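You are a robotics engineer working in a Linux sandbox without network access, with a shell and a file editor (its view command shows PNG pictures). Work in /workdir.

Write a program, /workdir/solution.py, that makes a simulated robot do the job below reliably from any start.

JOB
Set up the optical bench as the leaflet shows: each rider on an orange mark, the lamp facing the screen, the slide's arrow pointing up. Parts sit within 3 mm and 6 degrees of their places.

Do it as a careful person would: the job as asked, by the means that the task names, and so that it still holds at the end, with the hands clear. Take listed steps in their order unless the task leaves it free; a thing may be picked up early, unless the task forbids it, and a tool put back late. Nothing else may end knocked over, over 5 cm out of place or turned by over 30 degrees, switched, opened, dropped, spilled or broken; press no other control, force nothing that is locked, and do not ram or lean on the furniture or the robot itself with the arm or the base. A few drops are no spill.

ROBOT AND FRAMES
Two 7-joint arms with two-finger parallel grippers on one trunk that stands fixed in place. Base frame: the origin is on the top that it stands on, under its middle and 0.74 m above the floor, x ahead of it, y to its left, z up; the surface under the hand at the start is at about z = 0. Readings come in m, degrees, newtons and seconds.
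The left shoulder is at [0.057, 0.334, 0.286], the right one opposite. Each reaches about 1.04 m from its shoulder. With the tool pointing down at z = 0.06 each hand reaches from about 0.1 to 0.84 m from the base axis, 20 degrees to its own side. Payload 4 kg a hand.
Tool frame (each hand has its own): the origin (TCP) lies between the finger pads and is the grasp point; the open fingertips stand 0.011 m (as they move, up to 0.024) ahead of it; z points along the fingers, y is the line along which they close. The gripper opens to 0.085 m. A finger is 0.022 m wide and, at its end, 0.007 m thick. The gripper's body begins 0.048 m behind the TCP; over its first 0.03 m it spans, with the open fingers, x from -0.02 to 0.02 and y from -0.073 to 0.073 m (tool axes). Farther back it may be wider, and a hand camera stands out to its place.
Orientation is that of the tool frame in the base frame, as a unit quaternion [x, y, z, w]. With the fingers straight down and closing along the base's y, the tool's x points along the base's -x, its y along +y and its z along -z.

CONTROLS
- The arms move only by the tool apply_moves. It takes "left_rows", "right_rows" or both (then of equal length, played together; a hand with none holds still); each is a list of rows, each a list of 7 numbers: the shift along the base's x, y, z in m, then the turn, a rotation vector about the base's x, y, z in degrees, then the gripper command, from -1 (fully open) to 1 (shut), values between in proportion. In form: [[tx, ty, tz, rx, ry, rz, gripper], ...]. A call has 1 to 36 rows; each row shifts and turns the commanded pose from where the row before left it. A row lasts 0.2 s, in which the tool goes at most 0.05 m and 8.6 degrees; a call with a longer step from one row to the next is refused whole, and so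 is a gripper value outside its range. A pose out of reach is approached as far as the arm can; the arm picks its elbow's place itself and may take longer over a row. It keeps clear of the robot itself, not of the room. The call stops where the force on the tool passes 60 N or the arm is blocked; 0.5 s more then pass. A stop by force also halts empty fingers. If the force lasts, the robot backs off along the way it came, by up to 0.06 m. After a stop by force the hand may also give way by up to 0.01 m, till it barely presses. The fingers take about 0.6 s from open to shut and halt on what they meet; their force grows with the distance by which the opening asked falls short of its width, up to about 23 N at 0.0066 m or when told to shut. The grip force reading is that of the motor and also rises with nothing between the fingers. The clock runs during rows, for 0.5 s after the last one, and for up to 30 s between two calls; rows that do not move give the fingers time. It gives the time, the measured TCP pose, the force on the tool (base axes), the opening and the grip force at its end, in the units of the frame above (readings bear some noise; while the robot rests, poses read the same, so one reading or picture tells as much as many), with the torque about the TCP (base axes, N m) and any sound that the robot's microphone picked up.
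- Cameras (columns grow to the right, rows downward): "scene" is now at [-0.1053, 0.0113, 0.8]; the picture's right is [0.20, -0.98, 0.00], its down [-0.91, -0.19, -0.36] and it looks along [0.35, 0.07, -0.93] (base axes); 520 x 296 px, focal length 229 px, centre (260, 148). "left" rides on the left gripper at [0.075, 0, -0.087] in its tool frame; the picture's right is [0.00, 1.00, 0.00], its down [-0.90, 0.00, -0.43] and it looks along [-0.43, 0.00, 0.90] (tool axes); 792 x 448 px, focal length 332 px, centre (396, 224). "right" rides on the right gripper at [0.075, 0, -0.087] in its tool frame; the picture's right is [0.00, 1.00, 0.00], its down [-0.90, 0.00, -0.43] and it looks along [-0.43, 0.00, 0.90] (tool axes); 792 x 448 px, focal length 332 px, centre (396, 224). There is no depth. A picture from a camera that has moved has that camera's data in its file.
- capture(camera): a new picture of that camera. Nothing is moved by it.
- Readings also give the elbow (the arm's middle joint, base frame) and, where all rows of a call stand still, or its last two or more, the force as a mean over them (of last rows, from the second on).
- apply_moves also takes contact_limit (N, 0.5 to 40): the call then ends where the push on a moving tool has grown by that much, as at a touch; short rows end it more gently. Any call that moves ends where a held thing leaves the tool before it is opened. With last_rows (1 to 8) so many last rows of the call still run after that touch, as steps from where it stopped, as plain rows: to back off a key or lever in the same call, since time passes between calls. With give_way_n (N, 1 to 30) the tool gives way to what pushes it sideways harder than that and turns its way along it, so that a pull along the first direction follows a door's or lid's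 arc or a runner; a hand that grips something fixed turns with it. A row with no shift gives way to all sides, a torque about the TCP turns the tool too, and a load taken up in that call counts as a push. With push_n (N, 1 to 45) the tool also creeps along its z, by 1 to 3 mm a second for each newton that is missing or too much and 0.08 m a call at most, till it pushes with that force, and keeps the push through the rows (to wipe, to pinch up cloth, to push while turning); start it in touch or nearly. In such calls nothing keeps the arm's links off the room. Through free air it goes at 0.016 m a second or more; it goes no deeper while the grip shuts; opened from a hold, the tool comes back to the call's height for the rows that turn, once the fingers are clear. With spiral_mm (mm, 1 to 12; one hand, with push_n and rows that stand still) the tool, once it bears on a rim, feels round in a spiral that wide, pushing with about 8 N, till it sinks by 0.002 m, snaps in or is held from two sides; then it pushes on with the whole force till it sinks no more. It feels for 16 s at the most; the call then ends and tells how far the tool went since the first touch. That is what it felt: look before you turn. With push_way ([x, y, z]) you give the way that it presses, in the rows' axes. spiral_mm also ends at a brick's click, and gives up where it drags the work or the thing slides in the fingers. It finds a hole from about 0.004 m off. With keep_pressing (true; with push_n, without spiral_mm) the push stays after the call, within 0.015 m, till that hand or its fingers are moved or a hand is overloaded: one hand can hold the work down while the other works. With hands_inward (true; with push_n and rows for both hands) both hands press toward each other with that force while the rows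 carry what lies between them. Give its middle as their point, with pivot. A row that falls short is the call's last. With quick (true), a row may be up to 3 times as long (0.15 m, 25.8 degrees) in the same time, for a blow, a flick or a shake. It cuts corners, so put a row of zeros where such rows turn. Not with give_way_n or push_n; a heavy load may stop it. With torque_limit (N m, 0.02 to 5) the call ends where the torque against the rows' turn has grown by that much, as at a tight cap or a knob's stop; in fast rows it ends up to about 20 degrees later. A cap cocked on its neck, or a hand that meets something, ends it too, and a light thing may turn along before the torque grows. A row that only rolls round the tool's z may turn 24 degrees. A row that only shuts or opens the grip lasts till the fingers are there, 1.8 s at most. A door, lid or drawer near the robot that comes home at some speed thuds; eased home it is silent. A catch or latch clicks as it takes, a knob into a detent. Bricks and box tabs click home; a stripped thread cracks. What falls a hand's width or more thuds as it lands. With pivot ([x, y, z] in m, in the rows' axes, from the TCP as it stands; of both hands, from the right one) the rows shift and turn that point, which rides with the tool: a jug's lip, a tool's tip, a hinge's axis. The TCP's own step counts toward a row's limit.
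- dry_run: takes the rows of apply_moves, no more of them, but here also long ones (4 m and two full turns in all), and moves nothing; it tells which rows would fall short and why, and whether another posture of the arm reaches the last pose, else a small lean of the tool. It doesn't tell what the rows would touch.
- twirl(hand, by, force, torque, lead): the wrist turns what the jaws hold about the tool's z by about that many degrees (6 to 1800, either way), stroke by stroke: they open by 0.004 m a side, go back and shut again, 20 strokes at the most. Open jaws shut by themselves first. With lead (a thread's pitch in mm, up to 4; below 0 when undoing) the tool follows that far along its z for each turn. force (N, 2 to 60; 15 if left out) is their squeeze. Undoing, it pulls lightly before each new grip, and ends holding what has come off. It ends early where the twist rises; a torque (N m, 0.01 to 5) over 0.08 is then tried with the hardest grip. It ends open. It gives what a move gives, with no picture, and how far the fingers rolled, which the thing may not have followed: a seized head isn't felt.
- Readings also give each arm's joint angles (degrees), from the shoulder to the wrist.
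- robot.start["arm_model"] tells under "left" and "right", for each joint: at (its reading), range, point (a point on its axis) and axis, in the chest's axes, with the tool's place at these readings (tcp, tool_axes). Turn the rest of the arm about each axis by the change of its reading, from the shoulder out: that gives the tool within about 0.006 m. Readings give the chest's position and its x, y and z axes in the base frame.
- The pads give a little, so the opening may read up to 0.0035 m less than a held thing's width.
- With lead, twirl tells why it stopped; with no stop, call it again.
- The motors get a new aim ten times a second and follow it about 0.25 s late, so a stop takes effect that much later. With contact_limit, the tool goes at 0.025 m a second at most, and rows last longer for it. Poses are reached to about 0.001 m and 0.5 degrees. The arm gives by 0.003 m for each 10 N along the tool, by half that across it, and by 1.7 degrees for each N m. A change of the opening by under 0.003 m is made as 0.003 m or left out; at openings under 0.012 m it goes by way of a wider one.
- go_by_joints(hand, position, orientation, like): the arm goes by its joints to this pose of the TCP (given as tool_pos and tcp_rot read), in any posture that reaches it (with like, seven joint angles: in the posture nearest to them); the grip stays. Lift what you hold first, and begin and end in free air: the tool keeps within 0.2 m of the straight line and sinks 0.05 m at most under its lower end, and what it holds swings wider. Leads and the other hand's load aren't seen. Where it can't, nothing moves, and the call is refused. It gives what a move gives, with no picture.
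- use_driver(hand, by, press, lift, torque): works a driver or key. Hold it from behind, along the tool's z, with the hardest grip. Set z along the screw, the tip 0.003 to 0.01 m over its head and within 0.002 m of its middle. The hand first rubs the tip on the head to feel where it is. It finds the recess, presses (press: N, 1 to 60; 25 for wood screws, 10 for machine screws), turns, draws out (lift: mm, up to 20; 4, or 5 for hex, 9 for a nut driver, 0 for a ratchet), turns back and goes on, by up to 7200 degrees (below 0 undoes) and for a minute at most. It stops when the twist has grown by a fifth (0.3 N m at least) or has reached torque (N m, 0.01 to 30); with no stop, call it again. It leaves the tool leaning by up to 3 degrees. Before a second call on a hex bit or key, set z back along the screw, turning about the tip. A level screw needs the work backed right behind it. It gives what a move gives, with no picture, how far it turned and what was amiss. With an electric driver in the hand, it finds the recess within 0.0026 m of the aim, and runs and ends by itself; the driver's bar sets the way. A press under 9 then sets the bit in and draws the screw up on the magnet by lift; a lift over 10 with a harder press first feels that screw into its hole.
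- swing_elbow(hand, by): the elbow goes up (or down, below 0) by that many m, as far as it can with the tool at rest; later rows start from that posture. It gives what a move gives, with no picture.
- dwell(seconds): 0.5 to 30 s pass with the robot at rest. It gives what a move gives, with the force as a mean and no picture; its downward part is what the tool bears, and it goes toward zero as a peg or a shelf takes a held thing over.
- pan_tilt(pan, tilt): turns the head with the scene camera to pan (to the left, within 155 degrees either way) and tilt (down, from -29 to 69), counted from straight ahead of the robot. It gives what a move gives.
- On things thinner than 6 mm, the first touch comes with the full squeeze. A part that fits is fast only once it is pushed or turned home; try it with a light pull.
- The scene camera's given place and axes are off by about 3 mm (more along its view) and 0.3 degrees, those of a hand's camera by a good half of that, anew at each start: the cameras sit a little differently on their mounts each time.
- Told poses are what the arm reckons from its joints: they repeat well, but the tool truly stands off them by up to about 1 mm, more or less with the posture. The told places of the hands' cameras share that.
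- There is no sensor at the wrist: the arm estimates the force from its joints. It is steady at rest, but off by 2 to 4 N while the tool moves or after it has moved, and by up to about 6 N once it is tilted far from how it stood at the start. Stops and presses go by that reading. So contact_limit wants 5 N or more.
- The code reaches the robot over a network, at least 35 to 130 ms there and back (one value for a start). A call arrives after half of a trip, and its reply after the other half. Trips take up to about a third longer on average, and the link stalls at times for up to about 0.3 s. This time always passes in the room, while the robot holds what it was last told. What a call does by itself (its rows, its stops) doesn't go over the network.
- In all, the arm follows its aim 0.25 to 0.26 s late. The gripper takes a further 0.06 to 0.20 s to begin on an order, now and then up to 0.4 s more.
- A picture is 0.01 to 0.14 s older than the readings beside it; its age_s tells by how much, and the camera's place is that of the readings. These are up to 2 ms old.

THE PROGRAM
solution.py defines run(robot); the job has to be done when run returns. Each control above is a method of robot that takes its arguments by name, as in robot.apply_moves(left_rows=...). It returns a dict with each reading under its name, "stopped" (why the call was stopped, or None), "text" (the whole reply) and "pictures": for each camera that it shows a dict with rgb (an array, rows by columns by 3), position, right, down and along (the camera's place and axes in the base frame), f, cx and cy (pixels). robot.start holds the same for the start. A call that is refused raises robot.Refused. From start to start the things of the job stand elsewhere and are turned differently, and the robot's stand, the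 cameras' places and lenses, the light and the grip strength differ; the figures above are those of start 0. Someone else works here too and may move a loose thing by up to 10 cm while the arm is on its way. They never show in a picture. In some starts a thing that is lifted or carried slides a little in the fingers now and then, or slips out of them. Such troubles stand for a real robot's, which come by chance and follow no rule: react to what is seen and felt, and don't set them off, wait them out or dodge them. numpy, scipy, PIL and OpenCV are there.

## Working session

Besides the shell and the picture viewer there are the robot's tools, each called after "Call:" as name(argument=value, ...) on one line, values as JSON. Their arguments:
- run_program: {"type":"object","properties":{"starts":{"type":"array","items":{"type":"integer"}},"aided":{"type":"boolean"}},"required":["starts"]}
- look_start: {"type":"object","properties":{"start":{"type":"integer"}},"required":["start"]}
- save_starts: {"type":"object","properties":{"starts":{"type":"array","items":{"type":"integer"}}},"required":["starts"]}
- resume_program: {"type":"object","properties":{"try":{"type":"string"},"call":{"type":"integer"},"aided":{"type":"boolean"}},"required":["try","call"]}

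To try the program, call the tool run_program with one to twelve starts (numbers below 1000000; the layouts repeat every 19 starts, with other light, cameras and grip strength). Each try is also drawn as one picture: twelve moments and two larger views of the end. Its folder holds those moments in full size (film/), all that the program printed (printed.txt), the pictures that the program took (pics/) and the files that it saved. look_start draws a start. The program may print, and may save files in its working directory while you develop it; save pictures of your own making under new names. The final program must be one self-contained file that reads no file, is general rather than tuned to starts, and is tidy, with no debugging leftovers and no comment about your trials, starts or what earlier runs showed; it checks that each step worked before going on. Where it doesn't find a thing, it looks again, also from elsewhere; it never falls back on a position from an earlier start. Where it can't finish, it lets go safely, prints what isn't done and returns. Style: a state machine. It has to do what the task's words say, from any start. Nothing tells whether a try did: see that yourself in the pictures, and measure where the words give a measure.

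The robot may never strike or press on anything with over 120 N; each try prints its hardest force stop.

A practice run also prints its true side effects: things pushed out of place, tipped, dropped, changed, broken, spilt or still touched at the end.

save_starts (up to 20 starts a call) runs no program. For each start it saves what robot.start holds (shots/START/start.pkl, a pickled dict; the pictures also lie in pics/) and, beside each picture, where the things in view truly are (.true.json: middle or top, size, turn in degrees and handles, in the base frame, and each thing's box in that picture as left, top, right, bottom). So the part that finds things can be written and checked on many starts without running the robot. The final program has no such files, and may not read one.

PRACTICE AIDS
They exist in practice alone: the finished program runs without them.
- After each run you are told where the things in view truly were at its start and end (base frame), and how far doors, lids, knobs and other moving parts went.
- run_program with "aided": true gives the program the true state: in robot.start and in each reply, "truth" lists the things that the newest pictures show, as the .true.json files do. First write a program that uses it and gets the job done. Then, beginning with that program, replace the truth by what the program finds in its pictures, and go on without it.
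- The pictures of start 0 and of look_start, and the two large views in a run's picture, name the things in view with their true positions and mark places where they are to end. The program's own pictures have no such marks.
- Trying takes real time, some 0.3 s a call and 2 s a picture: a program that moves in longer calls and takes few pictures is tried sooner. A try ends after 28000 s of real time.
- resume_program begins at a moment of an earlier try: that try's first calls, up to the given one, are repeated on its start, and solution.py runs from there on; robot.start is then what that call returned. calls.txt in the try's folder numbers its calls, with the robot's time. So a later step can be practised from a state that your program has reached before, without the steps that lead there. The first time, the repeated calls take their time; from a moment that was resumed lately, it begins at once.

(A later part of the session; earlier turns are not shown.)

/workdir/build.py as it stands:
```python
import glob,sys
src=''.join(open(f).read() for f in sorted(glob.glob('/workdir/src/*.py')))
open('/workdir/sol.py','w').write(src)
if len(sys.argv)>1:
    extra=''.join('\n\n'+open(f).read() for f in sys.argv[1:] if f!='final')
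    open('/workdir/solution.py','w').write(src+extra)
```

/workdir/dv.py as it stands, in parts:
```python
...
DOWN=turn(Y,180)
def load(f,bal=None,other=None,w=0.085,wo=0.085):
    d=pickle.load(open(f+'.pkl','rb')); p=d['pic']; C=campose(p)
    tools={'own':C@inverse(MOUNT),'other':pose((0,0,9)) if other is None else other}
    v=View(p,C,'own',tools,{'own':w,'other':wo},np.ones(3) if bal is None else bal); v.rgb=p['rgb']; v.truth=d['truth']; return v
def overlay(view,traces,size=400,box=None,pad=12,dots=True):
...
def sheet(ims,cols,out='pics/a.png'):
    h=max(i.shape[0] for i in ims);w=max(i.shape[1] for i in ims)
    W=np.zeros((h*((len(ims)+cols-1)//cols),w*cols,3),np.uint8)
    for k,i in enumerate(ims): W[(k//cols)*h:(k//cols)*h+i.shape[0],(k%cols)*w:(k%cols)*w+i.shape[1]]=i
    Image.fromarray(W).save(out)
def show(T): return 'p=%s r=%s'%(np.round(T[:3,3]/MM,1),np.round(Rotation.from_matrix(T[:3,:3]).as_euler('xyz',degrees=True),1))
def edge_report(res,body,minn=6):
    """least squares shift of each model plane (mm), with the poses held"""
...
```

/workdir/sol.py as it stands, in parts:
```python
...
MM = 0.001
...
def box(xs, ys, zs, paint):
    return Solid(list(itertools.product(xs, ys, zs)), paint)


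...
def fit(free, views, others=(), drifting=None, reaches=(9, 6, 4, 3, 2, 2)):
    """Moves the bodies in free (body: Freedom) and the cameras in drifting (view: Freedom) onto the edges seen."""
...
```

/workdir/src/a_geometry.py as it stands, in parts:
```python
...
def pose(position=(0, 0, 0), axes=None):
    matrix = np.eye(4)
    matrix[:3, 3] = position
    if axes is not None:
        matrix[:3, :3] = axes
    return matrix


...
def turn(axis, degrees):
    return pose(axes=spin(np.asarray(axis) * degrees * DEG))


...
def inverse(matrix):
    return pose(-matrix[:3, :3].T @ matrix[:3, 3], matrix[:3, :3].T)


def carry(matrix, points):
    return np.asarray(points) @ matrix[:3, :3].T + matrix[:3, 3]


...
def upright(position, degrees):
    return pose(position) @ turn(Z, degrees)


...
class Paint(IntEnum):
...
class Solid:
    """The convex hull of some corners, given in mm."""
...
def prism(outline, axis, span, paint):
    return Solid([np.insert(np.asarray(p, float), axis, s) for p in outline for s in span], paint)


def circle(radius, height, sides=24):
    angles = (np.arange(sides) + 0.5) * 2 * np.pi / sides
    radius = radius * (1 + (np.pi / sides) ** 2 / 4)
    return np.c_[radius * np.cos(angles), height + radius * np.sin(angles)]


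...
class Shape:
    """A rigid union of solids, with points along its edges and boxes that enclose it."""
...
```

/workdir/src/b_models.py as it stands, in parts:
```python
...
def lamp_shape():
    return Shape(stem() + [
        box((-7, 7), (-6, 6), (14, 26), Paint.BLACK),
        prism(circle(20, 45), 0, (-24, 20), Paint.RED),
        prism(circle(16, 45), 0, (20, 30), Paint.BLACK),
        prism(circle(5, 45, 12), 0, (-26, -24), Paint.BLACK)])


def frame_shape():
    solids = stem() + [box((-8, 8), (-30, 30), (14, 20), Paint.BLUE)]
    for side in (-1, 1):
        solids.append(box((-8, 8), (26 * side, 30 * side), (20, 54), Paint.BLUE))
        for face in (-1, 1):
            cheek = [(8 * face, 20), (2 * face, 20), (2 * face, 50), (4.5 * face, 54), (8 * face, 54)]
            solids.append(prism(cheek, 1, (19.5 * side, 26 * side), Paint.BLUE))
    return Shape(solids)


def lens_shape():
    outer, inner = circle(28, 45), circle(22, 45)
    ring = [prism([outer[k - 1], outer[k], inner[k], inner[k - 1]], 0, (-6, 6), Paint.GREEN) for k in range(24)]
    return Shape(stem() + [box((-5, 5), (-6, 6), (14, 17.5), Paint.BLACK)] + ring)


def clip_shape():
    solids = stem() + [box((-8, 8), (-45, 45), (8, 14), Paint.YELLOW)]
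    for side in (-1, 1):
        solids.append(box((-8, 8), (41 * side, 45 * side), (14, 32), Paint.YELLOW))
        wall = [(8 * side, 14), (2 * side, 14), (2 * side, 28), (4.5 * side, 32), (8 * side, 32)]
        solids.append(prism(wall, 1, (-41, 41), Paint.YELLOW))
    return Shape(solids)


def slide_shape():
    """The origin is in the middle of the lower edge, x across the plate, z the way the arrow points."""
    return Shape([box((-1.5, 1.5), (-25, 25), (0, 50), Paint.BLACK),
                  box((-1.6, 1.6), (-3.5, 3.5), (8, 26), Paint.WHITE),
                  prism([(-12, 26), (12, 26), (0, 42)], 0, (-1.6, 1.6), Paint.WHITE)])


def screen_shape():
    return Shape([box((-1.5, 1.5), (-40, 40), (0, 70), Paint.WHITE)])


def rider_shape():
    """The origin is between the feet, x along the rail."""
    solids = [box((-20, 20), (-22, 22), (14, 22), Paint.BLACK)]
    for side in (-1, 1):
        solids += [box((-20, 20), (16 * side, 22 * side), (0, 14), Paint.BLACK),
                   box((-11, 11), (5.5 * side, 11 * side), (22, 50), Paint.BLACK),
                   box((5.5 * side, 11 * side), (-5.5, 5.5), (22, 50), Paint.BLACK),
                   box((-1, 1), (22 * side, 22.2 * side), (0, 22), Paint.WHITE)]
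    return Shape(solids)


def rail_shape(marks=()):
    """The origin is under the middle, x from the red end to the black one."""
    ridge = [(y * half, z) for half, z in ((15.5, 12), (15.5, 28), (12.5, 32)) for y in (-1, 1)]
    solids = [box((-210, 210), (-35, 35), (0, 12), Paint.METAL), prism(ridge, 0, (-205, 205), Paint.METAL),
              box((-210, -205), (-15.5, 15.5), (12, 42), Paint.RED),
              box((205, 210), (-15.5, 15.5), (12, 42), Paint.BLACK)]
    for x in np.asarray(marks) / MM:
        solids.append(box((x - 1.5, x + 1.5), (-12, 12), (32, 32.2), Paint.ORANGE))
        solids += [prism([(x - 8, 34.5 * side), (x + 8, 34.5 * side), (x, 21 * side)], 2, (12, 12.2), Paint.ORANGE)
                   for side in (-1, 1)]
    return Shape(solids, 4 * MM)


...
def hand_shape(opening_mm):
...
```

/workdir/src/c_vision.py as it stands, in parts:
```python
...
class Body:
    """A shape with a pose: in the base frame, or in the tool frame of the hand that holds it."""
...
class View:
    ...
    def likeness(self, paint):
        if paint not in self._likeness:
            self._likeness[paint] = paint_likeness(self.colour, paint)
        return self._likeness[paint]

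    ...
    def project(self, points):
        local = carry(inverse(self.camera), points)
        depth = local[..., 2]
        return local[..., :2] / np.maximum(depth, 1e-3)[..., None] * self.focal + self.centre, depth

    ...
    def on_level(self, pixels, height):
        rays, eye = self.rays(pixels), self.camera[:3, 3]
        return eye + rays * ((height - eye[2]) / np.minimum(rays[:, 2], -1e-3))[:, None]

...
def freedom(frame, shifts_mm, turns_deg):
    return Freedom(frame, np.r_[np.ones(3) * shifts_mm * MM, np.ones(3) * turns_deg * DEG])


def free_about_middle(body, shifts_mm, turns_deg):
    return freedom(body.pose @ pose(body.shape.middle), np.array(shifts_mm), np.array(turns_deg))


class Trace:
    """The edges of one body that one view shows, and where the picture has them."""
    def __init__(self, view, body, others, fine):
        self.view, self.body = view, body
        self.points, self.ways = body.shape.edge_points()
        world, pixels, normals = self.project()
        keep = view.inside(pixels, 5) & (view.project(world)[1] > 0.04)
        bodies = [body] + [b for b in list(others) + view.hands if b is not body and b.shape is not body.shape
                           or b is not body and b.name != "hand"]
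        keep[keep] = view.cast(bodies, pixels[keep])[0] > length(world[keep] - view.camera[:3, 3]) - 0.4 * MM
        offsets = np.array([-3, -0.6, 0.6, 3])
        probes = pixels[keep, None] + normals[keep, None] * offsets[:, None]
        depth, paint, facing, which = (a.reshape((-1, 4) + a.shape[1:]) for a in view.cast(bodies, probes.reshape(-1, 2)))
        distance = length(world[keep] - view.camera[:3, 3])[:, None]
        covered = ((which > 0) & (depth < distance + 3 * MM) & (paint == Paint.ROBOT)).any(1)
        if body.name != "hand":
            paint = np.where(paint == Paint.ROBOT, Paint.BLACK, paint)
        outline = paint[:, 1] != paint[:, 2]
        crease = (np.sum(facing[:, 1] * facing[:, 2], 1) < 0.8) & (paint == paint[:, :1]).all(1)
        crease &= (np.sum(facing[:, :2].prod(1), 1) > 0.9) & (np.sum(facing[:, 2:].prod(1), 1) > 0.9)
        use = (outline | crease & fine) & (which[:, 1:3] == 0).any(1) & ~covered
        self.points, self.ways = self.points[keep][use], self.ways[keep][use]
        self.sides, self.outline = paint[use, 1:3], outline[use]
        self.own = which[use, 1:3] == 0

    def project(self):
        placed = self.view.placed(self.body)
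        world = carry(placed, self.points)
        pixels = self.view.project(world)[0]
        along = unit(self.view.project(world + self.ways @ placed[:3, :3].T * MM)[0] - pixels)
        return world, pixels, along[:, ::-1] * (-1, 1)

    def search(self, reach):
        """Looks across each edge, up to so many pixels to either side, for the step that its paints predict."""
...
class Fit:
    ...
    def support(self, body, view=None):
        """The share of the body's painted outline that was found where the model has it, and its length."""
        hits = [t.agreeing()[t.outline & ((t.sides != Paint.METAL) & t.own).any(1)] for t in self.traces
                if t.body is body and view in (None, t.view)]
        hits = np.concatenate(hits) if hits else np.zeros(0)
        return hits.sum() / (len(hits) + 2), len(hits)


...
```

View /workdir/pics/a.png

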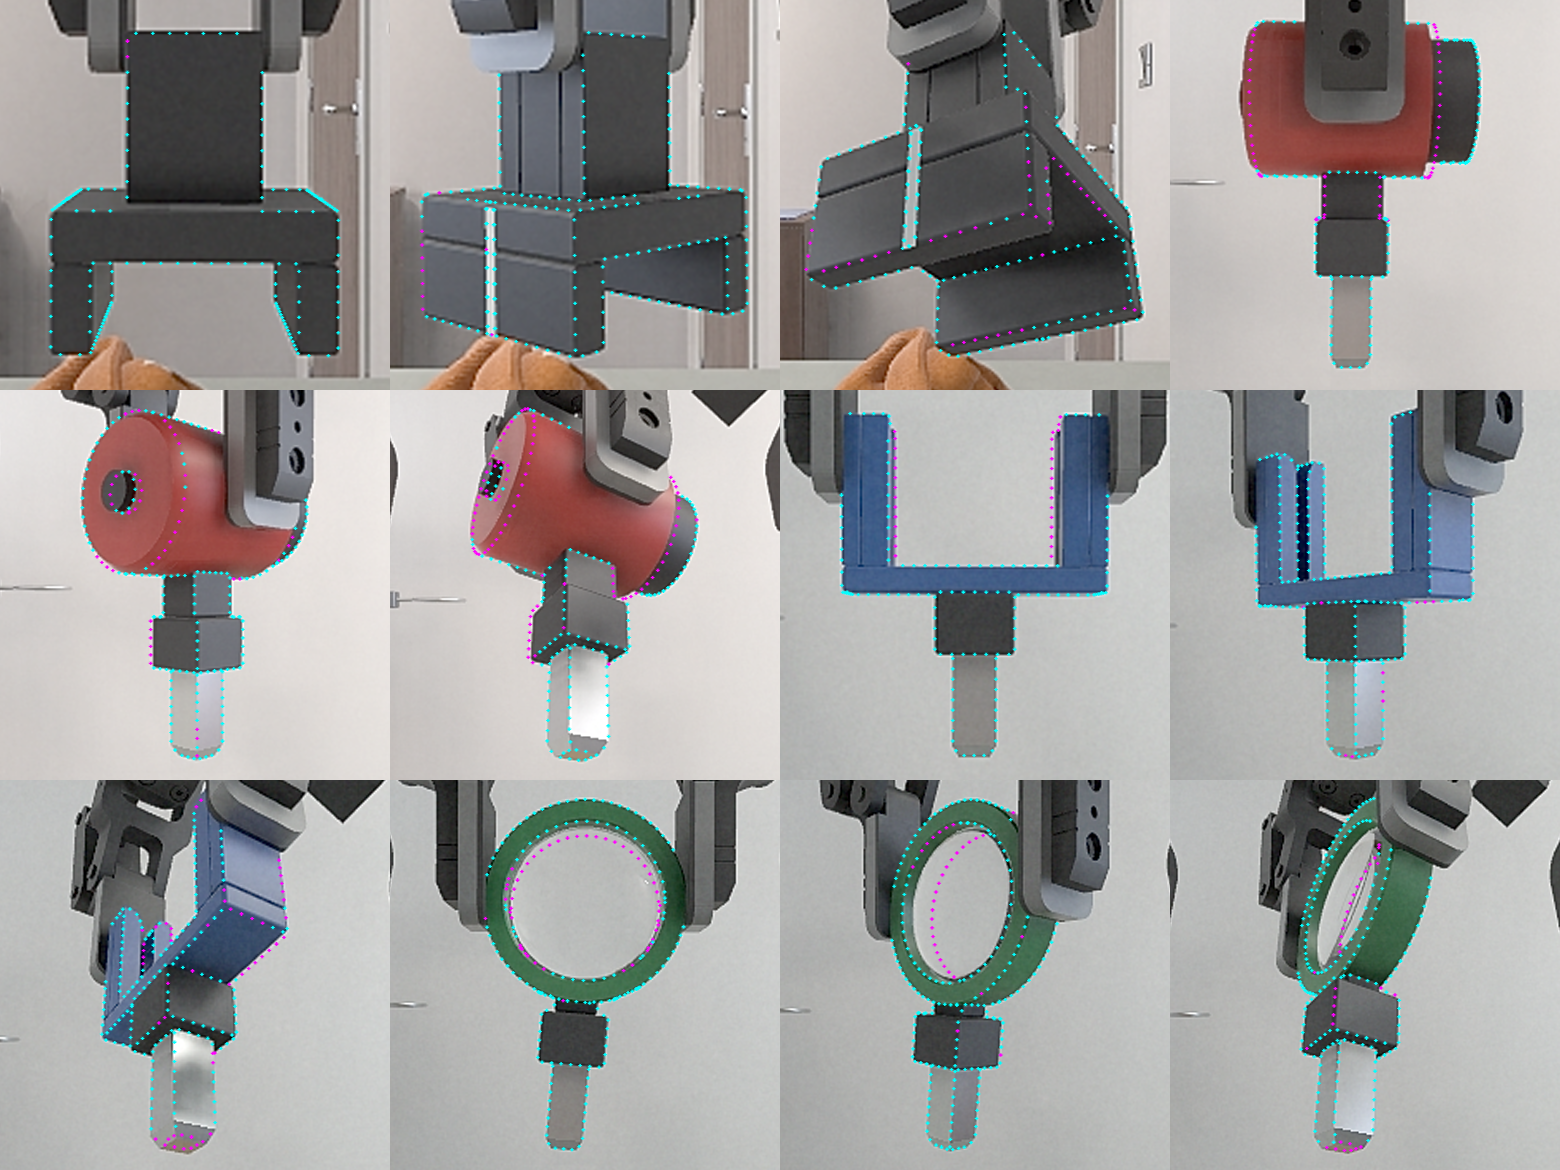

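```bash
cd /workdir && cat >> dv.py <<'E'
def rect(view,T,ax,level,ur,vr,s=8,gam=0.6):
    """ortho picture of the plane `ax`=level of the frame T (mm), with ticks"""
    a,b=[i for i in range(3) if i!=ax]
    U,V=np.meshgrid(np.arange(ur[0],ur[1],1/s),np.arange(vr[1],vr[0],-1/s))
    P=np.zeros(U.shape+(3,));P[...,a]=U;P[...,b]=V;P[...,ax]=level
    px=view.project(carry(T,P*MM))[0].astype(np.float32)
    im=cv2.remap(np.clip(255*(np.clip(view.colour,0,255)/255.)**gam,0,255).astype(np.uint8),px,None,cv2.INTER_CUBIC)
    for u in range(int(ur[0]),int(ur[1])+1):
        x=int(round((u-ur[0])*s))
        if u%5==0:
            for v in range(int(vr[0]),int(vr[1])+1):
                if v%5==0: cv2.circle(im,(x,int(round((vr[1]-v)*s))),1,(0,255,255) if u%10 or v%10 else (255,0,255),-1)
        if u%10==0: cv2.putText(im,str(u),(x-8,12),0,0.4,(255,255,0))
    for v in range(int(vr[0]),int(vr[1])+1):
        if v%10==0: cv2.putText(im,str(v),(0,int((vr[1]-v)*s)+4),0,0.4,(255,255,0))
    return im
E
cat > t2.py <<'E'
from dv import *
A='runs/004_start6/';B='runs/005_start16/'
def stat(name,shape,T0,fs,sh=5,ro=3,rep=True,dr=1.5):
    vs=[load(f) for f in fs]; b=Body(name,shape,T0)
    drift={v:freedom(pose(T0[:3,3]),dr,0.2) for v in vs}
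    r=fit({b:free_about_middle(b,sh,ro)},vs,drifting=drift,reaches=(12,9,6,4,3,3,3))
    print(name,show(b.pose),r.support(b),[f.step[:3]/MM for f in drift.values()])
    if rep: edge_report(r,b)
    return b,vs,r
if __name__=='__main__':
  ims=[]
  b,vs,r=stat('rider',rider_shape(),upright((0.276,0.325,0.022),-90),[A+'rb0',A+'rb1',A+'rb2',A+'r_above'])
  ims.append(rect(vs[0],b.pose,2,50,(-20,20),(-20,20),10,0.45))
  b,vs,r=stat('frame',frame_shape(),upright((0.259,-0.33,0.028),-90),[A+'ob4',A+'ob5',A+'ob3'])
  ims.append(rect(vs[0],b.pose,2,54,(-20,20),(5,45),10))
  ims.append(rect(vs[1],b.pose,1,20,(-20,20),(20,60),10))
  b,vs,r=stat('clip',clip_shape(),upright((0.258,-0.24,0.028),-90),[A+'ob3',A+'ob4',A+'ob2'])
  ims.append(rect(vs[0],b.pose,2,32,(-20,20),(10,50),10))
  b,vs,r=stat('slide',slide_shape(),upright((0.365,0.428,0.022),0),[A+'rb2',A+'rb3',A+'rb4'])
  ims.append(rect(vs[2],b.pose,0,-1.5,(-28,28),(-3,53),7))
  ims.append(rect(vs[0],b.pose,1,15,(-20,20),(-10,30),10))
  b,vs,r=stat('screen',screen_shape(),upright((0.365,0.325,0.022),0),[A+'rb2',A+'rb3',A+'rb4'])
  v=load(A+'lamp0'); 
  T=pose((0.36,0,0.34))@DOWN@pose((0,0,0.060))@turn(Y,180)@turn(Z,180)
  b=Body('lamp',lamp_shape(),T); r=fit({b:free_about_middle(b,5,1)},[v])
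  ims.append(rect(v,b.pose,1,0,(-32,34),(8,70),6))
  b,vs,r=stat('lens',lens_shape(),pose((0.393,-0.496,0.008))@turn(Z,-157)@turn(Y,-93)@pose((0,0,-0.0245)),[A+'ob0',A+'ob1'],10,20,False) 
  ims.append(rect(vs[0],b.pose,0,6,(-33,33),(10,76),6))
  sheet(ims,4)
E
python t2.py
```

```text
rider p=[275.4 324.4  19.5] r=[  0.1   0.  -90.1] (np.float64(0.951048951048951), 427) [array([-0.62, -0.48, -0.11]), array([-0.91,  0.29, -0.27]), array([0.63, 0.79, 0.21]), array([ 0.97, -0.55,  0.38])]
   BLACK x -20.0>-20.1; x 20.0>20.1; y -22.0>-22.0; y 22.0>22.0; z 14.0>14.3; z 22.0>21.8 
   BLACK x -20.0>-20.1; y -16.0>-15.9; y -22.0>-21.8; z 0.0>0.4 
   BLACK x -11.0>-10.9; x 11.0>11.0; y -11.0>-11.1; z 22.0>22.1; z 50.0>50.0 
   BLACK x -11.0>-11.1; x -5.5>-5.5; z 22.0>22.1; z 50.0>50.4 
   WHITE x -1.0>-0.9; x 1.0>1.1; y -22.2>-22.1 
   BLACK x -20.0>-19.9; x 20.0>19.8; y 16.0>15.8; y 22.0>21.9; z -0.0>0.1 
   BLACK x -11.0>-11.1; y 11.0>11.1; y 5.5>5.3; z 50.0>50.1 
   BLACK x 11.0>11.0; x 5.5>5.5; y 5.5>5.3; z 50.0>50.1 
   WHITE x -1.0>-1.5; x 1.0>1.4; y 22.0>22.2; y 22.2>22.3 
frame p=[ 258.6 -330.    25.4] r=[  0.1   0.2 -90.4] (np.float64(0.8123393316195373), 387) [array([ 0.05, -0.24, -0.24]), array([-0.15, -0.69,  0.52]), array([ 0.13,  0.94, -0.04])]
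   BLACK x -9.0>-8.9; x 9.0>9.0; y -9.0>-8.9; z -0.0>-0.3 
   BLUE x -8.0>-8.0; x 8.0>8.0; y -30.0>-29.9; z 14.0>14.0; z 20.0>19.5 
   BLUE x -8.0>-8.0; x 8.0>7.9; y -26.0>-26.0; y -30.0>-30.0; z 54.0>54.1 
   BLUE x -2.0>-2.0; x -8.0>-8.0; y -19.5>-19.9; y -26.0>-25.8; z 54.0>53.9 | oblique 0.27
   BLUE x 2.0>2.0; x 8.0>8.0; y -19.5>-20.0; z 54.0>53.9 | oblique 0.24
   BLUE x -8.0>-7.9; x 8.0>7.8; y 26.0>25.7; y 30.0>30.0; z 54.0>53.9 
   BLUE x -2.0>-2.0; x -8.0>-8.0; y 19.5>19.8; y 26.0>25.5; z 54.0>54.0 | oblique 0.31
   BLUE x 2.0>1.9; x 8.0>8.0; y 19.5>19.8; z 54.0>53.5 | oblique 0.24
clip p=[ 257.8 -240.1   25.6] r=[  0.2  -0.2 -90.5] (np.float64(0.8663594470046083), 432) [array([-0.25,  0.38,  0.55]), array([-0.17, -0.71, -0.27]), array([ 0.44,  0.34, -0.08])]
   BLACK x 9.0>8.9; y -9.0>-8.7; y 9.0>8.9 
   YELLOW x 8.0>8.0; y 45.0>45.0; z 14.0>13.6; z 8.0>8.3 
   YELLOW x 8.0>7.9; y -41.0>-41.4; y -45.0>-45.1; z 32.0>31.4 
   YELLOW x -2.0>-2.0; x -8.0>-8.0; z 32.0>32.0 | oblique 0.41
   YELLOW x -8.0>-8.1; x 8.0>8.1; y 41.0>41.0; y 45.0>45.0; z 32.0>31.9 
   YELLOW x 2.0>2.0; x 8.0>8.2; z 32.0>31.9 | oblique 0.28
slide p=[365.2 428.   19.1] r=[-0.1 -0.8  0.3] (np.float64(0.7919799498746867), 397) [array([ 0.22, -0.3 , -0.69]), array([ 0.27, -0.55,  2.26]), array([-0.47,  0.84, -1.31])]
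   BLACK x -1.5>-1.6; x 1.5>1.5; y -25.0>-25.0; y 25.0>25.0; z -0.0>-0.2; z 50.0>49.9 
   WHITE x 1.6>1.7; y -3.5>-3.6; y 3.5>3.6 
   WHITE x -1.6>-1.3; x 1.6>1.8; z 26.0>26.1 | oblique 0.12
screen p=[364.7 322.9  19.4] r=[ 0.2 -0.1  0.2] (np.float64(0.7353846153846154), 323) [array([ 0.27,  0.09, -0.28]), array([ 1.24, -1.51,  0.16]), array([-1.47,  1.62,  0.35])]
   WHITE x -1.5>-1.4; x 1.5>1.4; y -40.0>-40.1; y 40.0>40.0; z 70.0>70.1 
lens p=[ 375.  -508.9   24.4] r=[124.8 -71.9  78.9] (np.float64(0.059006211180124224), 320) [array([ 0.9 , -0.19,  0.2 ]), array([-0.99,  0.27, -0.47])]
```

View /workdir/pics/a.png

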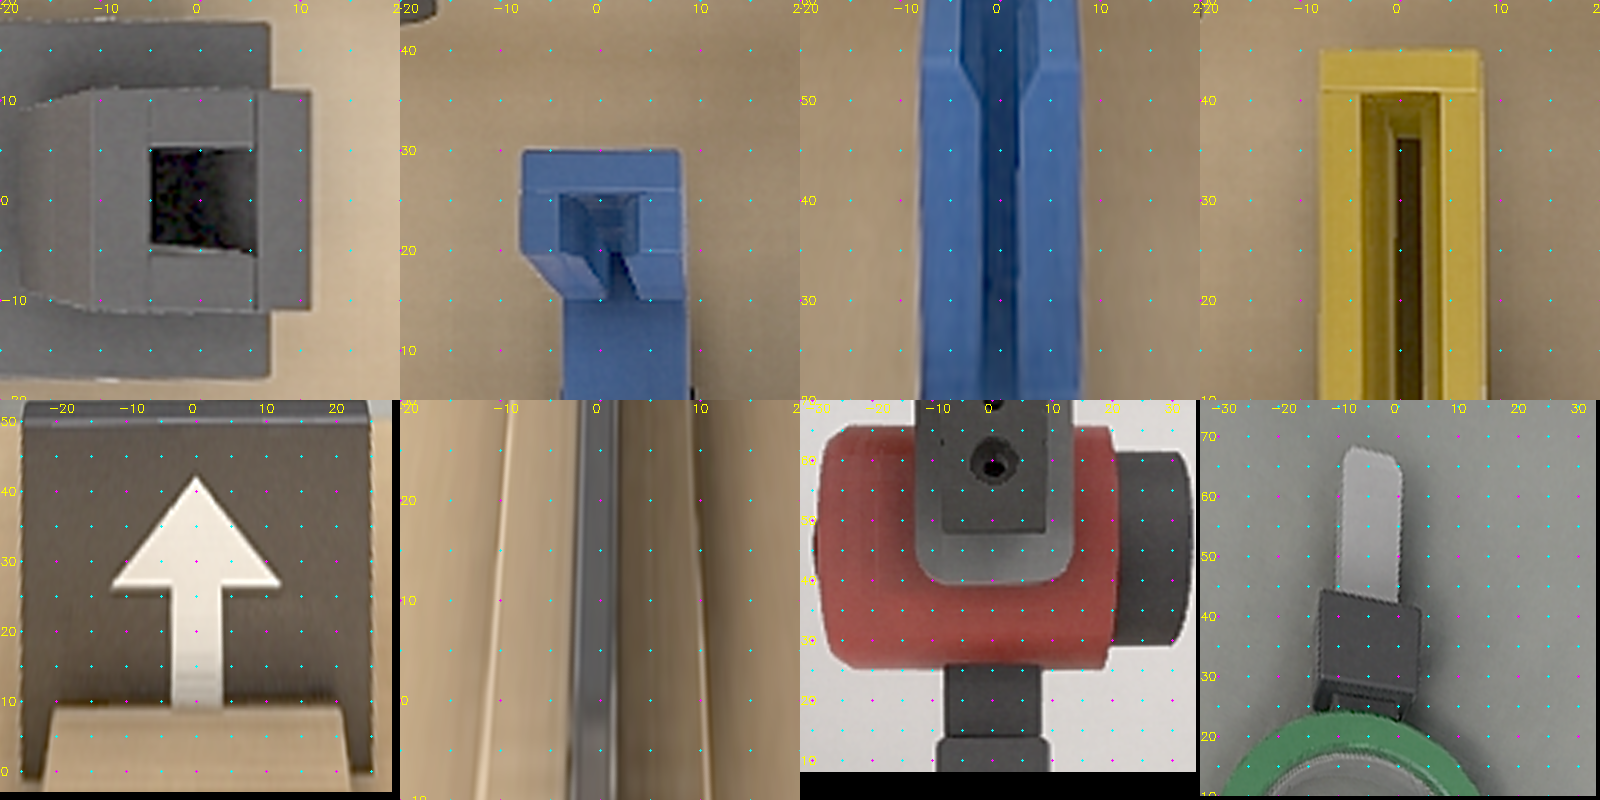

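```bash
cd /workdir && python - <<'E'
s=open('src/b_models.py').read()
s=s.replace("""        box((-7, 7), (-6, 6), (14, 26), Paint.BLACK),
        prism(circle(20, 45), 0, (-24, 20), Paint.RED),
        prism(circle(16, 45), 0, (20, 30), Paint.BLACK),""","""        box((-8, 8), (-6, 6), (14, 26), Paint.BLACK),
        Solid([(x, *p) for x, radius in ((-24, 18), (-22, 20), (18, 20)) for p in circle(radius, 45)], Paint.RED),
        prism(circle(16, 45), 0, (18, 30), Paint.BLACK),""")
s=s.replace("(26 * side, 30 * side)","(25.8 * side, 30 * side)").replace("(19.5 * side, 26 * side)","(20 * side, 25.8 * side)").replace("4.5 * face","4 * face").replace("4.5 * side","4 * side").replace("(41 * side, 45","(40.8 * side, 45").replace("(-41, 41)","(-40.8, 40.8)")
s=s.replace("5.5 * side","5.4 * side").replace("(-5.5, 5.5)","(-5.4, 5.4)").replace("(16 * side, 22 * side)","(15.9 * side, 22 * side)")
s=s.replace("for z, across","for z, across").replace("(-1.6, 1.6), (-3.5, 3.5), (8, 26)","(-1.6, 1.6), (-3.6, 3.6), (8, 26)")
open('src/b_models.py','w').write(s)
E
python build.py; cat > t3.py <<'E'
from t2 import *
ims=[]
T=upright((0.356,0.043,0),-106)
vs=[load(B+f) for f in('rail0','rail3','rail5')]
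for v in vs:
    m=v.likeness(Paint.ORANGE)>0.5
    n,l,st,ce=cv2.connectedComponentsWithStats(m.astype(np.uint8))
    ce=ce[1:][(st[1:,4]>20)&(st[1:,4]<1500)]
    for z in (0.012,0.032):
        P=carry(inverse(T),v.on_level(ce,z))/MM
        print(z,[tuple(np.round(p[:2],1).tolist()) for p in P if abs(p[1])<(6 if z>.02 else 40) and (z>.02 or abs(p[1])>20)])
ims.append(rect(vs[0],T,0,-210,(-40,40),(-5,50),6))
ims.append(rect(vs[1],T,1,-35,(140,220),(-5,50),6))
ims.append(rect(vs[1],T,1,-15.5,(140,220),(-5,50),6))
ims.append(rect(vs[2],T,2,12,(-120,-60),(-40,40),6))
ims.append(rect(vs[2],T,2,32,(-120,-60),(-40,40),6))
ims.append(rect(vs[0],T,2,42,(-220,-160),(-40,40),6))
sheet(ims,3)
E
python t3.py
```

```text
0.012 [(-157.4, 32.6), (-157.4, -35.3), (-74.1, -35.8), (-74.3, 33.7)]
0.032 [(-157.8, -1.4)]
0.012 [(167.1, -21.6), (161.1, 33.9)]
0.032 []
0.012 [(-174.5, -34.3), (-174.4, 31.9), (-93.4, -34.1), (-93.4, 31.9)]
0.032 [(-174.1, -1.2), (-93.3, -1.1)]
```

View /workdir/pics/a.png

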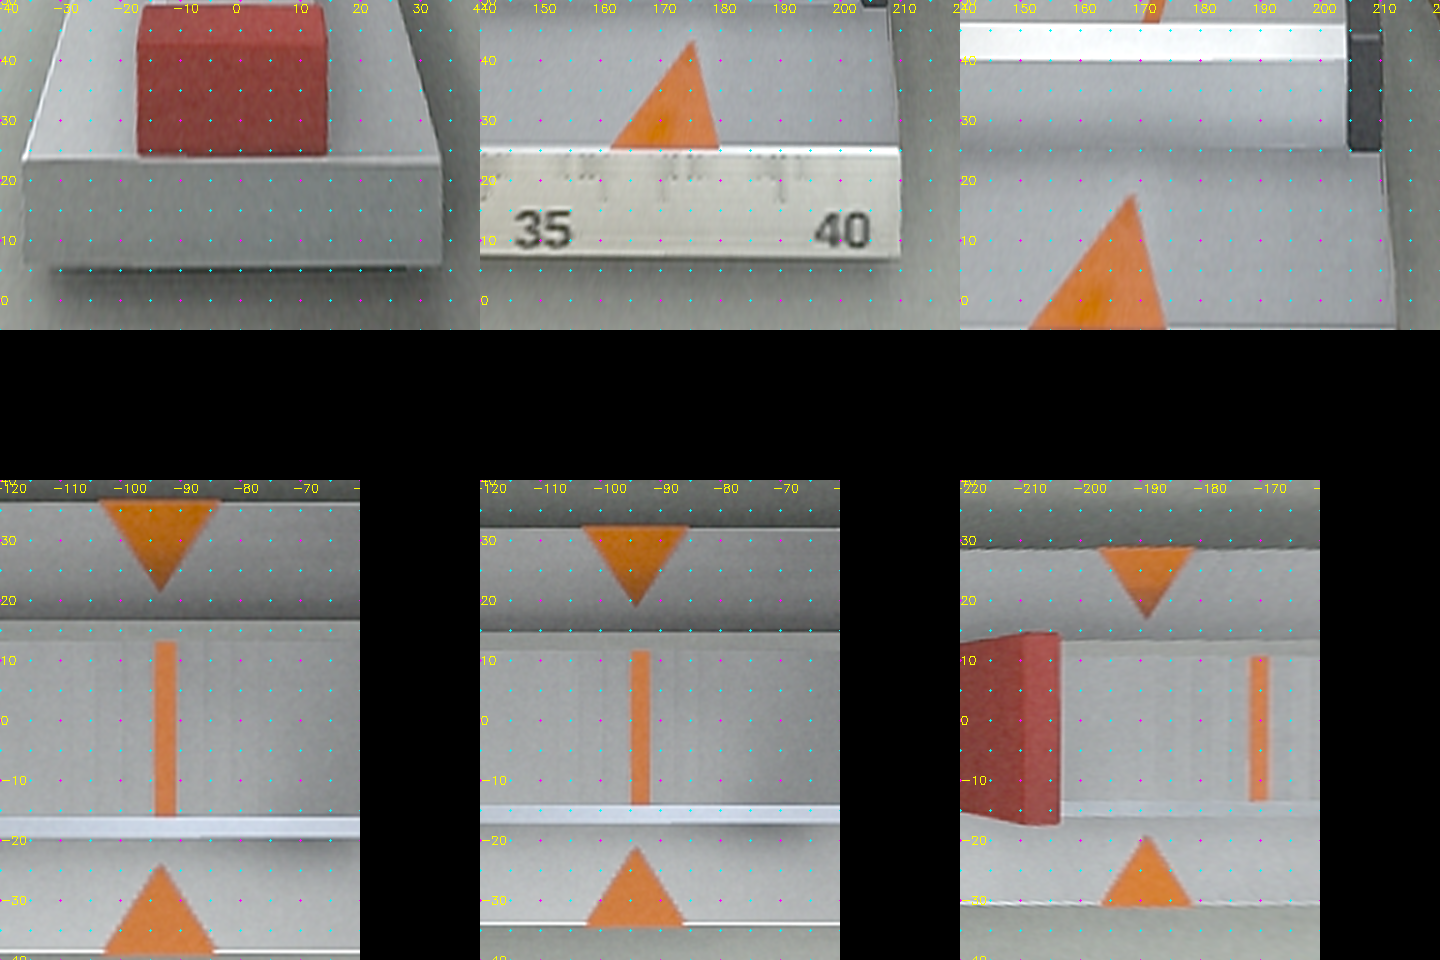

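```bash
cd /workdir && python - <<'E'
s=open('src/b_models.py').read()
a=s.index("    ridge = [");b=s.index("    return Shape(solids, 4 * MM)")
s=s[:a]+"""    ridge = [(y * half, z) for half, z in ((15.5, 24), (15.5, 39), (12.5, 42)) for y in (-1, 1)]
    solids = [box((-210, 210), (-35, 35), (6, 24), Paint.METAL), prism(ridge, 0, (-204, 204), Paint.METAL),
              box((-210, -204), (-16, 16), (24, 42), Paint.RED), box((204, 210), (-16, 16), (24, 42), Paint.BLACK)]
    for x in np.asarray(marks) / MM:
        solids.append(box((x - 1.5, x + 1.5), (-12, 12), (42, 42.2), Paint.ORANGE))
        solids += [prism([(x - 9, 35 * side), (x + 9, 35 * side), (x, 21 * side)], 2, (24, 24.2), Paint.ORANGE)
                   for side in (-1, 1)]
"""+s[b:]
open('src/b_models.py','w').write(s)
E
python build.py; cat > t3.py <<'E'
from t2 import *
T=upright((0.356,0.043,0),-106)
for f in ('rail0','rail6'):
    v=load(B+f)
    m=v.likeness(Paint.ORANGE)>0.5
    n,l,st,ce=cv2.connectedComponentsWithStats(m.astype(np.uint8))
    P=carry(inverse(T),v.on_level(ce[1:][st[1:,4]>5],0.042))/MM
    print([tuple(np.round(p[:2],1).tolist()) for p in P if abs(p[1])<6])
b,vs,r=stat('rail',rail_shape([-.17,-.09,.01,.17]),T,[B+'rail0',B+'rail3',B+'rail5'],3,1)
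ims=[overlay(v,r.traces,520) for v in vs]
T=upright((0.365,0.002,0),-79);C='runs/003_start0/'
v=load(C+'rail0')
m=v.likeness(Paint.ORANGE)>0.5
n,l,st,ce=cv2.connectedComponentsWithStats(m.astype(np.uint8))
P=carry(inverse(T),v.on_level(ce[1:][st[1:,4]>5],0.042))/MM
mk=sorted(p[0]*MM for p in P if abs(p[1])<6); print(np.array(mk)/MM)
b,vs,r=stat('rail',rail_shape(mk),T,[C+'rail0',C+'rail1',C+'rail2'],3,1)
v=load(A+'ob0')
h=Body('hand',hand_shape(85),np.eye(4),'own'); v.hands=[]
t=Trace(v,h,[],True); t.search(3)
ims.append(overlay(v,[t],520,box=(480,230,230)))
v=load(A+'lamp_held',w=0.04);h=Body('hand',hand_shape(40),np.eye(4),'own'); v.hands=[]
t=Trace(v,h,[],True); t.search(3)
ims.append(overlay(v,[t],520,box=(400,220,300)))
v=load(B+'gripA40',other=pose((0.36,0,0.25))@turn(Z,90)@DOWN,wo=0.04);h=Body('hand',hand_shape(40),np.eye(4),'other'); v.hands=[]
t=Trace(v,h,[],True); t.search(3)
ims.append(overlay(v,[t],520))
sheet(ims,3)
E
sed -i 's/if body.name != "hand":\n            paint/&/' src/c_vision.py; python - <<'E'
s=open('/workdir/src/c_vision.py').read()
s=s.replace("""        bodies = [body] + [b for b in list(others) + view.hands if b is not body and b.shape is not body.shape
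                           or b is not body and b.name != "hand"]
""","""        bodies = [body] + [b for b in list(others) + view.hands if b is not body]
""")
open('/workdir/src/c_vision.py','w').write(s)
E
python build.py; python t3.py
```

```text
[(-170.2, -1.3)]
[]
rail p=[355.5  43.7  -1.8] r=[  -0.4   -0.3 -106.1] (np.float64(0.5557768924302788), 500) [array([ 1.03,  0.57, -1.54]), array([-1.31,  1.63, -1.42]), array([ 0.35, -2.41,  3.4 ])]
   METAL x -210.0>-210.2; x 210.0>209.8; y -35.0>-35.1; y 35.0>35.1; z 24.0>24.2; z 6.0>6.2 
   METAL x -204.0>-203.3; x 204.0>204.1; y -15.5>-15.5; y 15.5>15.7; z 24.0>24.3; z 42.0>42.1 | oblique -0.04
   RED x -210.0>-209.7; z 42.0>42.5 
   BLACK x 204.0>204.0; x 210.0>210.0 
   ORANGE x -168.5>-168.2; x -171.5>-171.2; z 42.0>41.7; z 42.2>41.7 
   ORANGE z 24.0>23.8; z 24.2>23.9 | oblique -0.06
   ORANGE z 24.0>23.9; z 24.2>23.9 | oblique -0.25
   ORANGE x -88.5>-88.7; x -91.5>-91.7 
   ORANGE x 168.5>168.5; x 171.5>171.5; z 42.0>42.1; z 42.2>42.1 
   ORANGE z 24.2>24.1 | oblique 0.03
[-169.32  -94.86   19.35  168.31]
rail p=[365.6   2.1  -1. ] r=[ -0.6   0.  -78.5] (np.float64(0.8651059085841695), 895) [array([-0.28, -0.09, -0.35]), array([ 0.02, -0.36,  0.25]), array([0.06, 0.4 , 0.35])]
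   METAL x -210.0>-209.2; x 210.0>209.0; y -35.0>-34.9; y 35.0>34.8; z 24.0>24.0 
   METAL x -204.0>-203.8; x 204.0>203.3; y -15.5>-15.3; y 15.5>14.1; z 24.0>24.6; z 42.0>41.3 | oblique -0.27
   RED x -210.0>-209.8; y -16.0>-15.8; z 42.0>42.4 
   BLACK x 210.0>209.7; y -16.0>-15.7; z 42.0>42.1 
   ORANGE x -167.8>-168.1; x -170.8>-171.2; z 42.0>41.9; z 42.2>41.9 
   ORANGE y -35.0>-35.0; z 24.0>23.8; z 24.2>23.8 | oblique -0.05
   ORANGE y 35.0>35.0; z 24.2>24.4 | oblique 0.10
   ORANGE x -93.4>-93.5; x -96.4>-96.3; z 42.0>42.3; z 42.2>42.3 
   ORANGE y -35.0>-35.0 | oblique -0.24
   ORANGE y 35.0>34.8; z 24.2>24.7 | oblique 0.23
   ORANGE x 17.9>17.9; x 20.9>20.8; y -12.0>-12.4; y 12.0>11.4; z 42.0>42.1; z 42.2>42.1 
   ORANGE y -35.0>-35.0; z 24.0>24.1; z 24.2>24.1 | oblique -0.10
   ORANGE y 35.0>34.8; z 24.0>24.7; z 24.2>24.7 | oblique 0.24
   ORANGE x 166.8>167.7; x 169.8>170.5; z 42.0>41.7; z 42.2>41.7 
   ORANGE y -35.0>-35.0; z 24.0>23.7; z 24.2>23.7 | oblique -0.37
   ORANGE y 35.0>35.2; z 24.0>24.2; z 24.2>24.3 | oblique 0.23
```

View /workdir/pics/a.png

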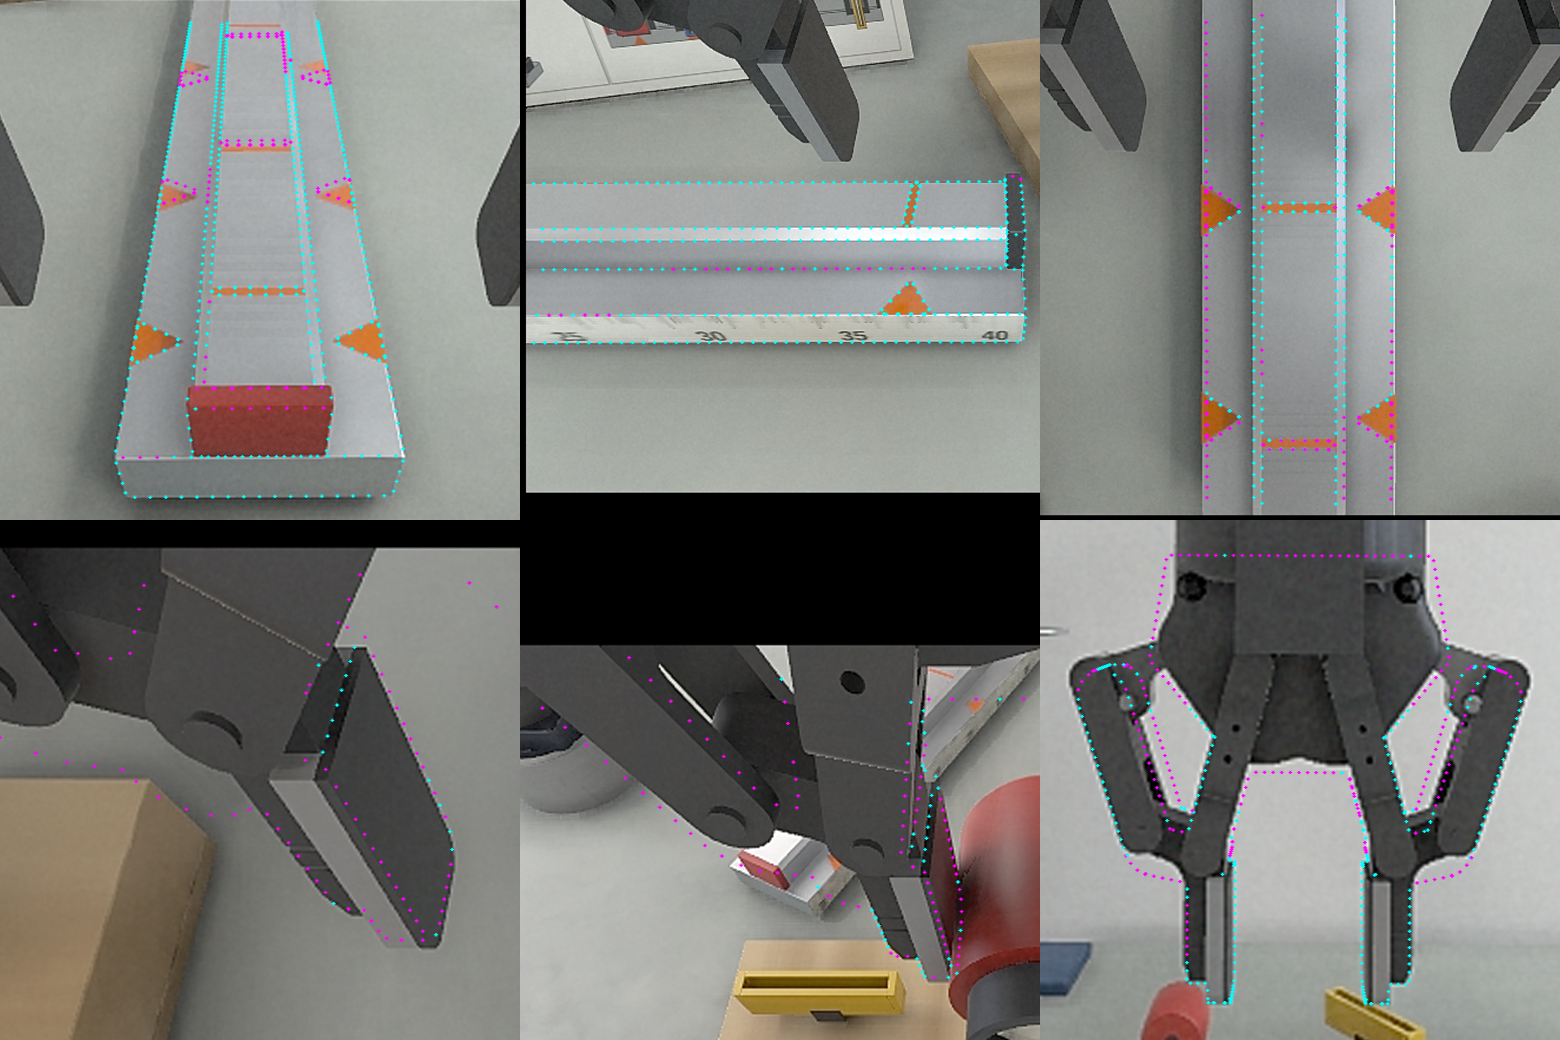

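```bash
cd /workdir && cat > t4.py <<'E'
from t2 import *
import sol
def pads(w):
    s=hand_shape(w).solids; return Shape([x for i,x in enumerate(s[:10]) if i%5<2],1.5*MM)
ims=[]
O=pose((0.36,0,0.34))
Rs=[turn(Z,y)@DOWN for y in (0,45,90)]+[turn(X,30)@turn(Z,30)@DOWN]
for name,zc,w in(('frame',0.04,0),('clip',0.03,0)):
    O=pose((0.36,0,0.3+zc))
    vs=[load(f'{A}/{name}{i}',other=O@Rs[i],wo=0) for i in range(4)]
    for v in vs: v.hands=v.hands[:1]
    b=Body('hand',pads(w),np.eye(4),'other')
    drift={v:freedom(pose(O[:3,3]),2,0.4) for v in vs}
    r=fit({b:free_about_middle(b,0.01,0.01)},vs,drifting=drift,reaches=(6,4,3,3,3))
    print([f.step[:3]/MM for f in drift.values()]); edge_report(r,b,4)
ims.append(rect(vs[0],vs[0].tools['other'],1,-6.5,(-20,20),(-20,30),10))
ims.append(rect(vs[2],vs[2].tools['other'],0,-11,(-20,20),(-20,30),10))
for f,w in(('gripA85',.085),('gripA40',0.04),('gripA0',0)):
    T=pose((0.36,0,0.25))@turn(Z,90)@DOWN
    v=load(B+f,other=T,wo=w)
    ims.append(rect(v,T,0,-12,(-10,80),(-100,30),4))
sheet(ims,5)
E
python t4.py
```

```text
[array([0.42, 0.58, 0.38]), array([0.87, 2.79, 1.23]), array([ 0.9 ,  4.27, -1.31]), array([0.59, 3.01, 0.99])]
   ROBOT x -11.0>-11.0; y -6.5>-6.0; z -13.1>-13.2; z 24.4>24.3 | oblique 0.09
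   ROBOT x -7.5>-6.8; y -13.0>-12.9; z -15.6>-16.0; z 18.4>18.7 
   ROBOT x -11.0>-11.0; x 11.0>11.0; y 6.5>6.0; z -13.1>-13.3; z 24.4>24.5 | oblique 0.17
   ROBOT x -7.5>-7.2; x 7.5>7.2; y 13.0>12.9; y 6.5>6.2; z -15.6>-15.5; z 18.4>18.3 
[array([0., 0., 0.]), array([-0.87,  0.1 ,  0.36]), array([ 1.07,  5.4 , -0.13]), array([0.38, 2.97, 0.88])]
   ROBOT x -11.0>-11.0; y -6.5>-5.8; z -13.1>-12.9; z 24.4>24.6 | oblique 0.05
   ROBOT x -7.5>-7.1; y -13.0>-12.9; z -15.6>-15.6; z 18.4>18.1 
   ROBOT x -11.0>-11.1; y 6.5>6.0; z -13.1>-13.0; z 24.4>24.8 | oblique 0.13
   ROBOT x -7.5>-7.2; x 7.5>7.2; y 13.0>13.0; y 6.5>6.0; z -15.6>-15.8; z 18.4>18.2 
```

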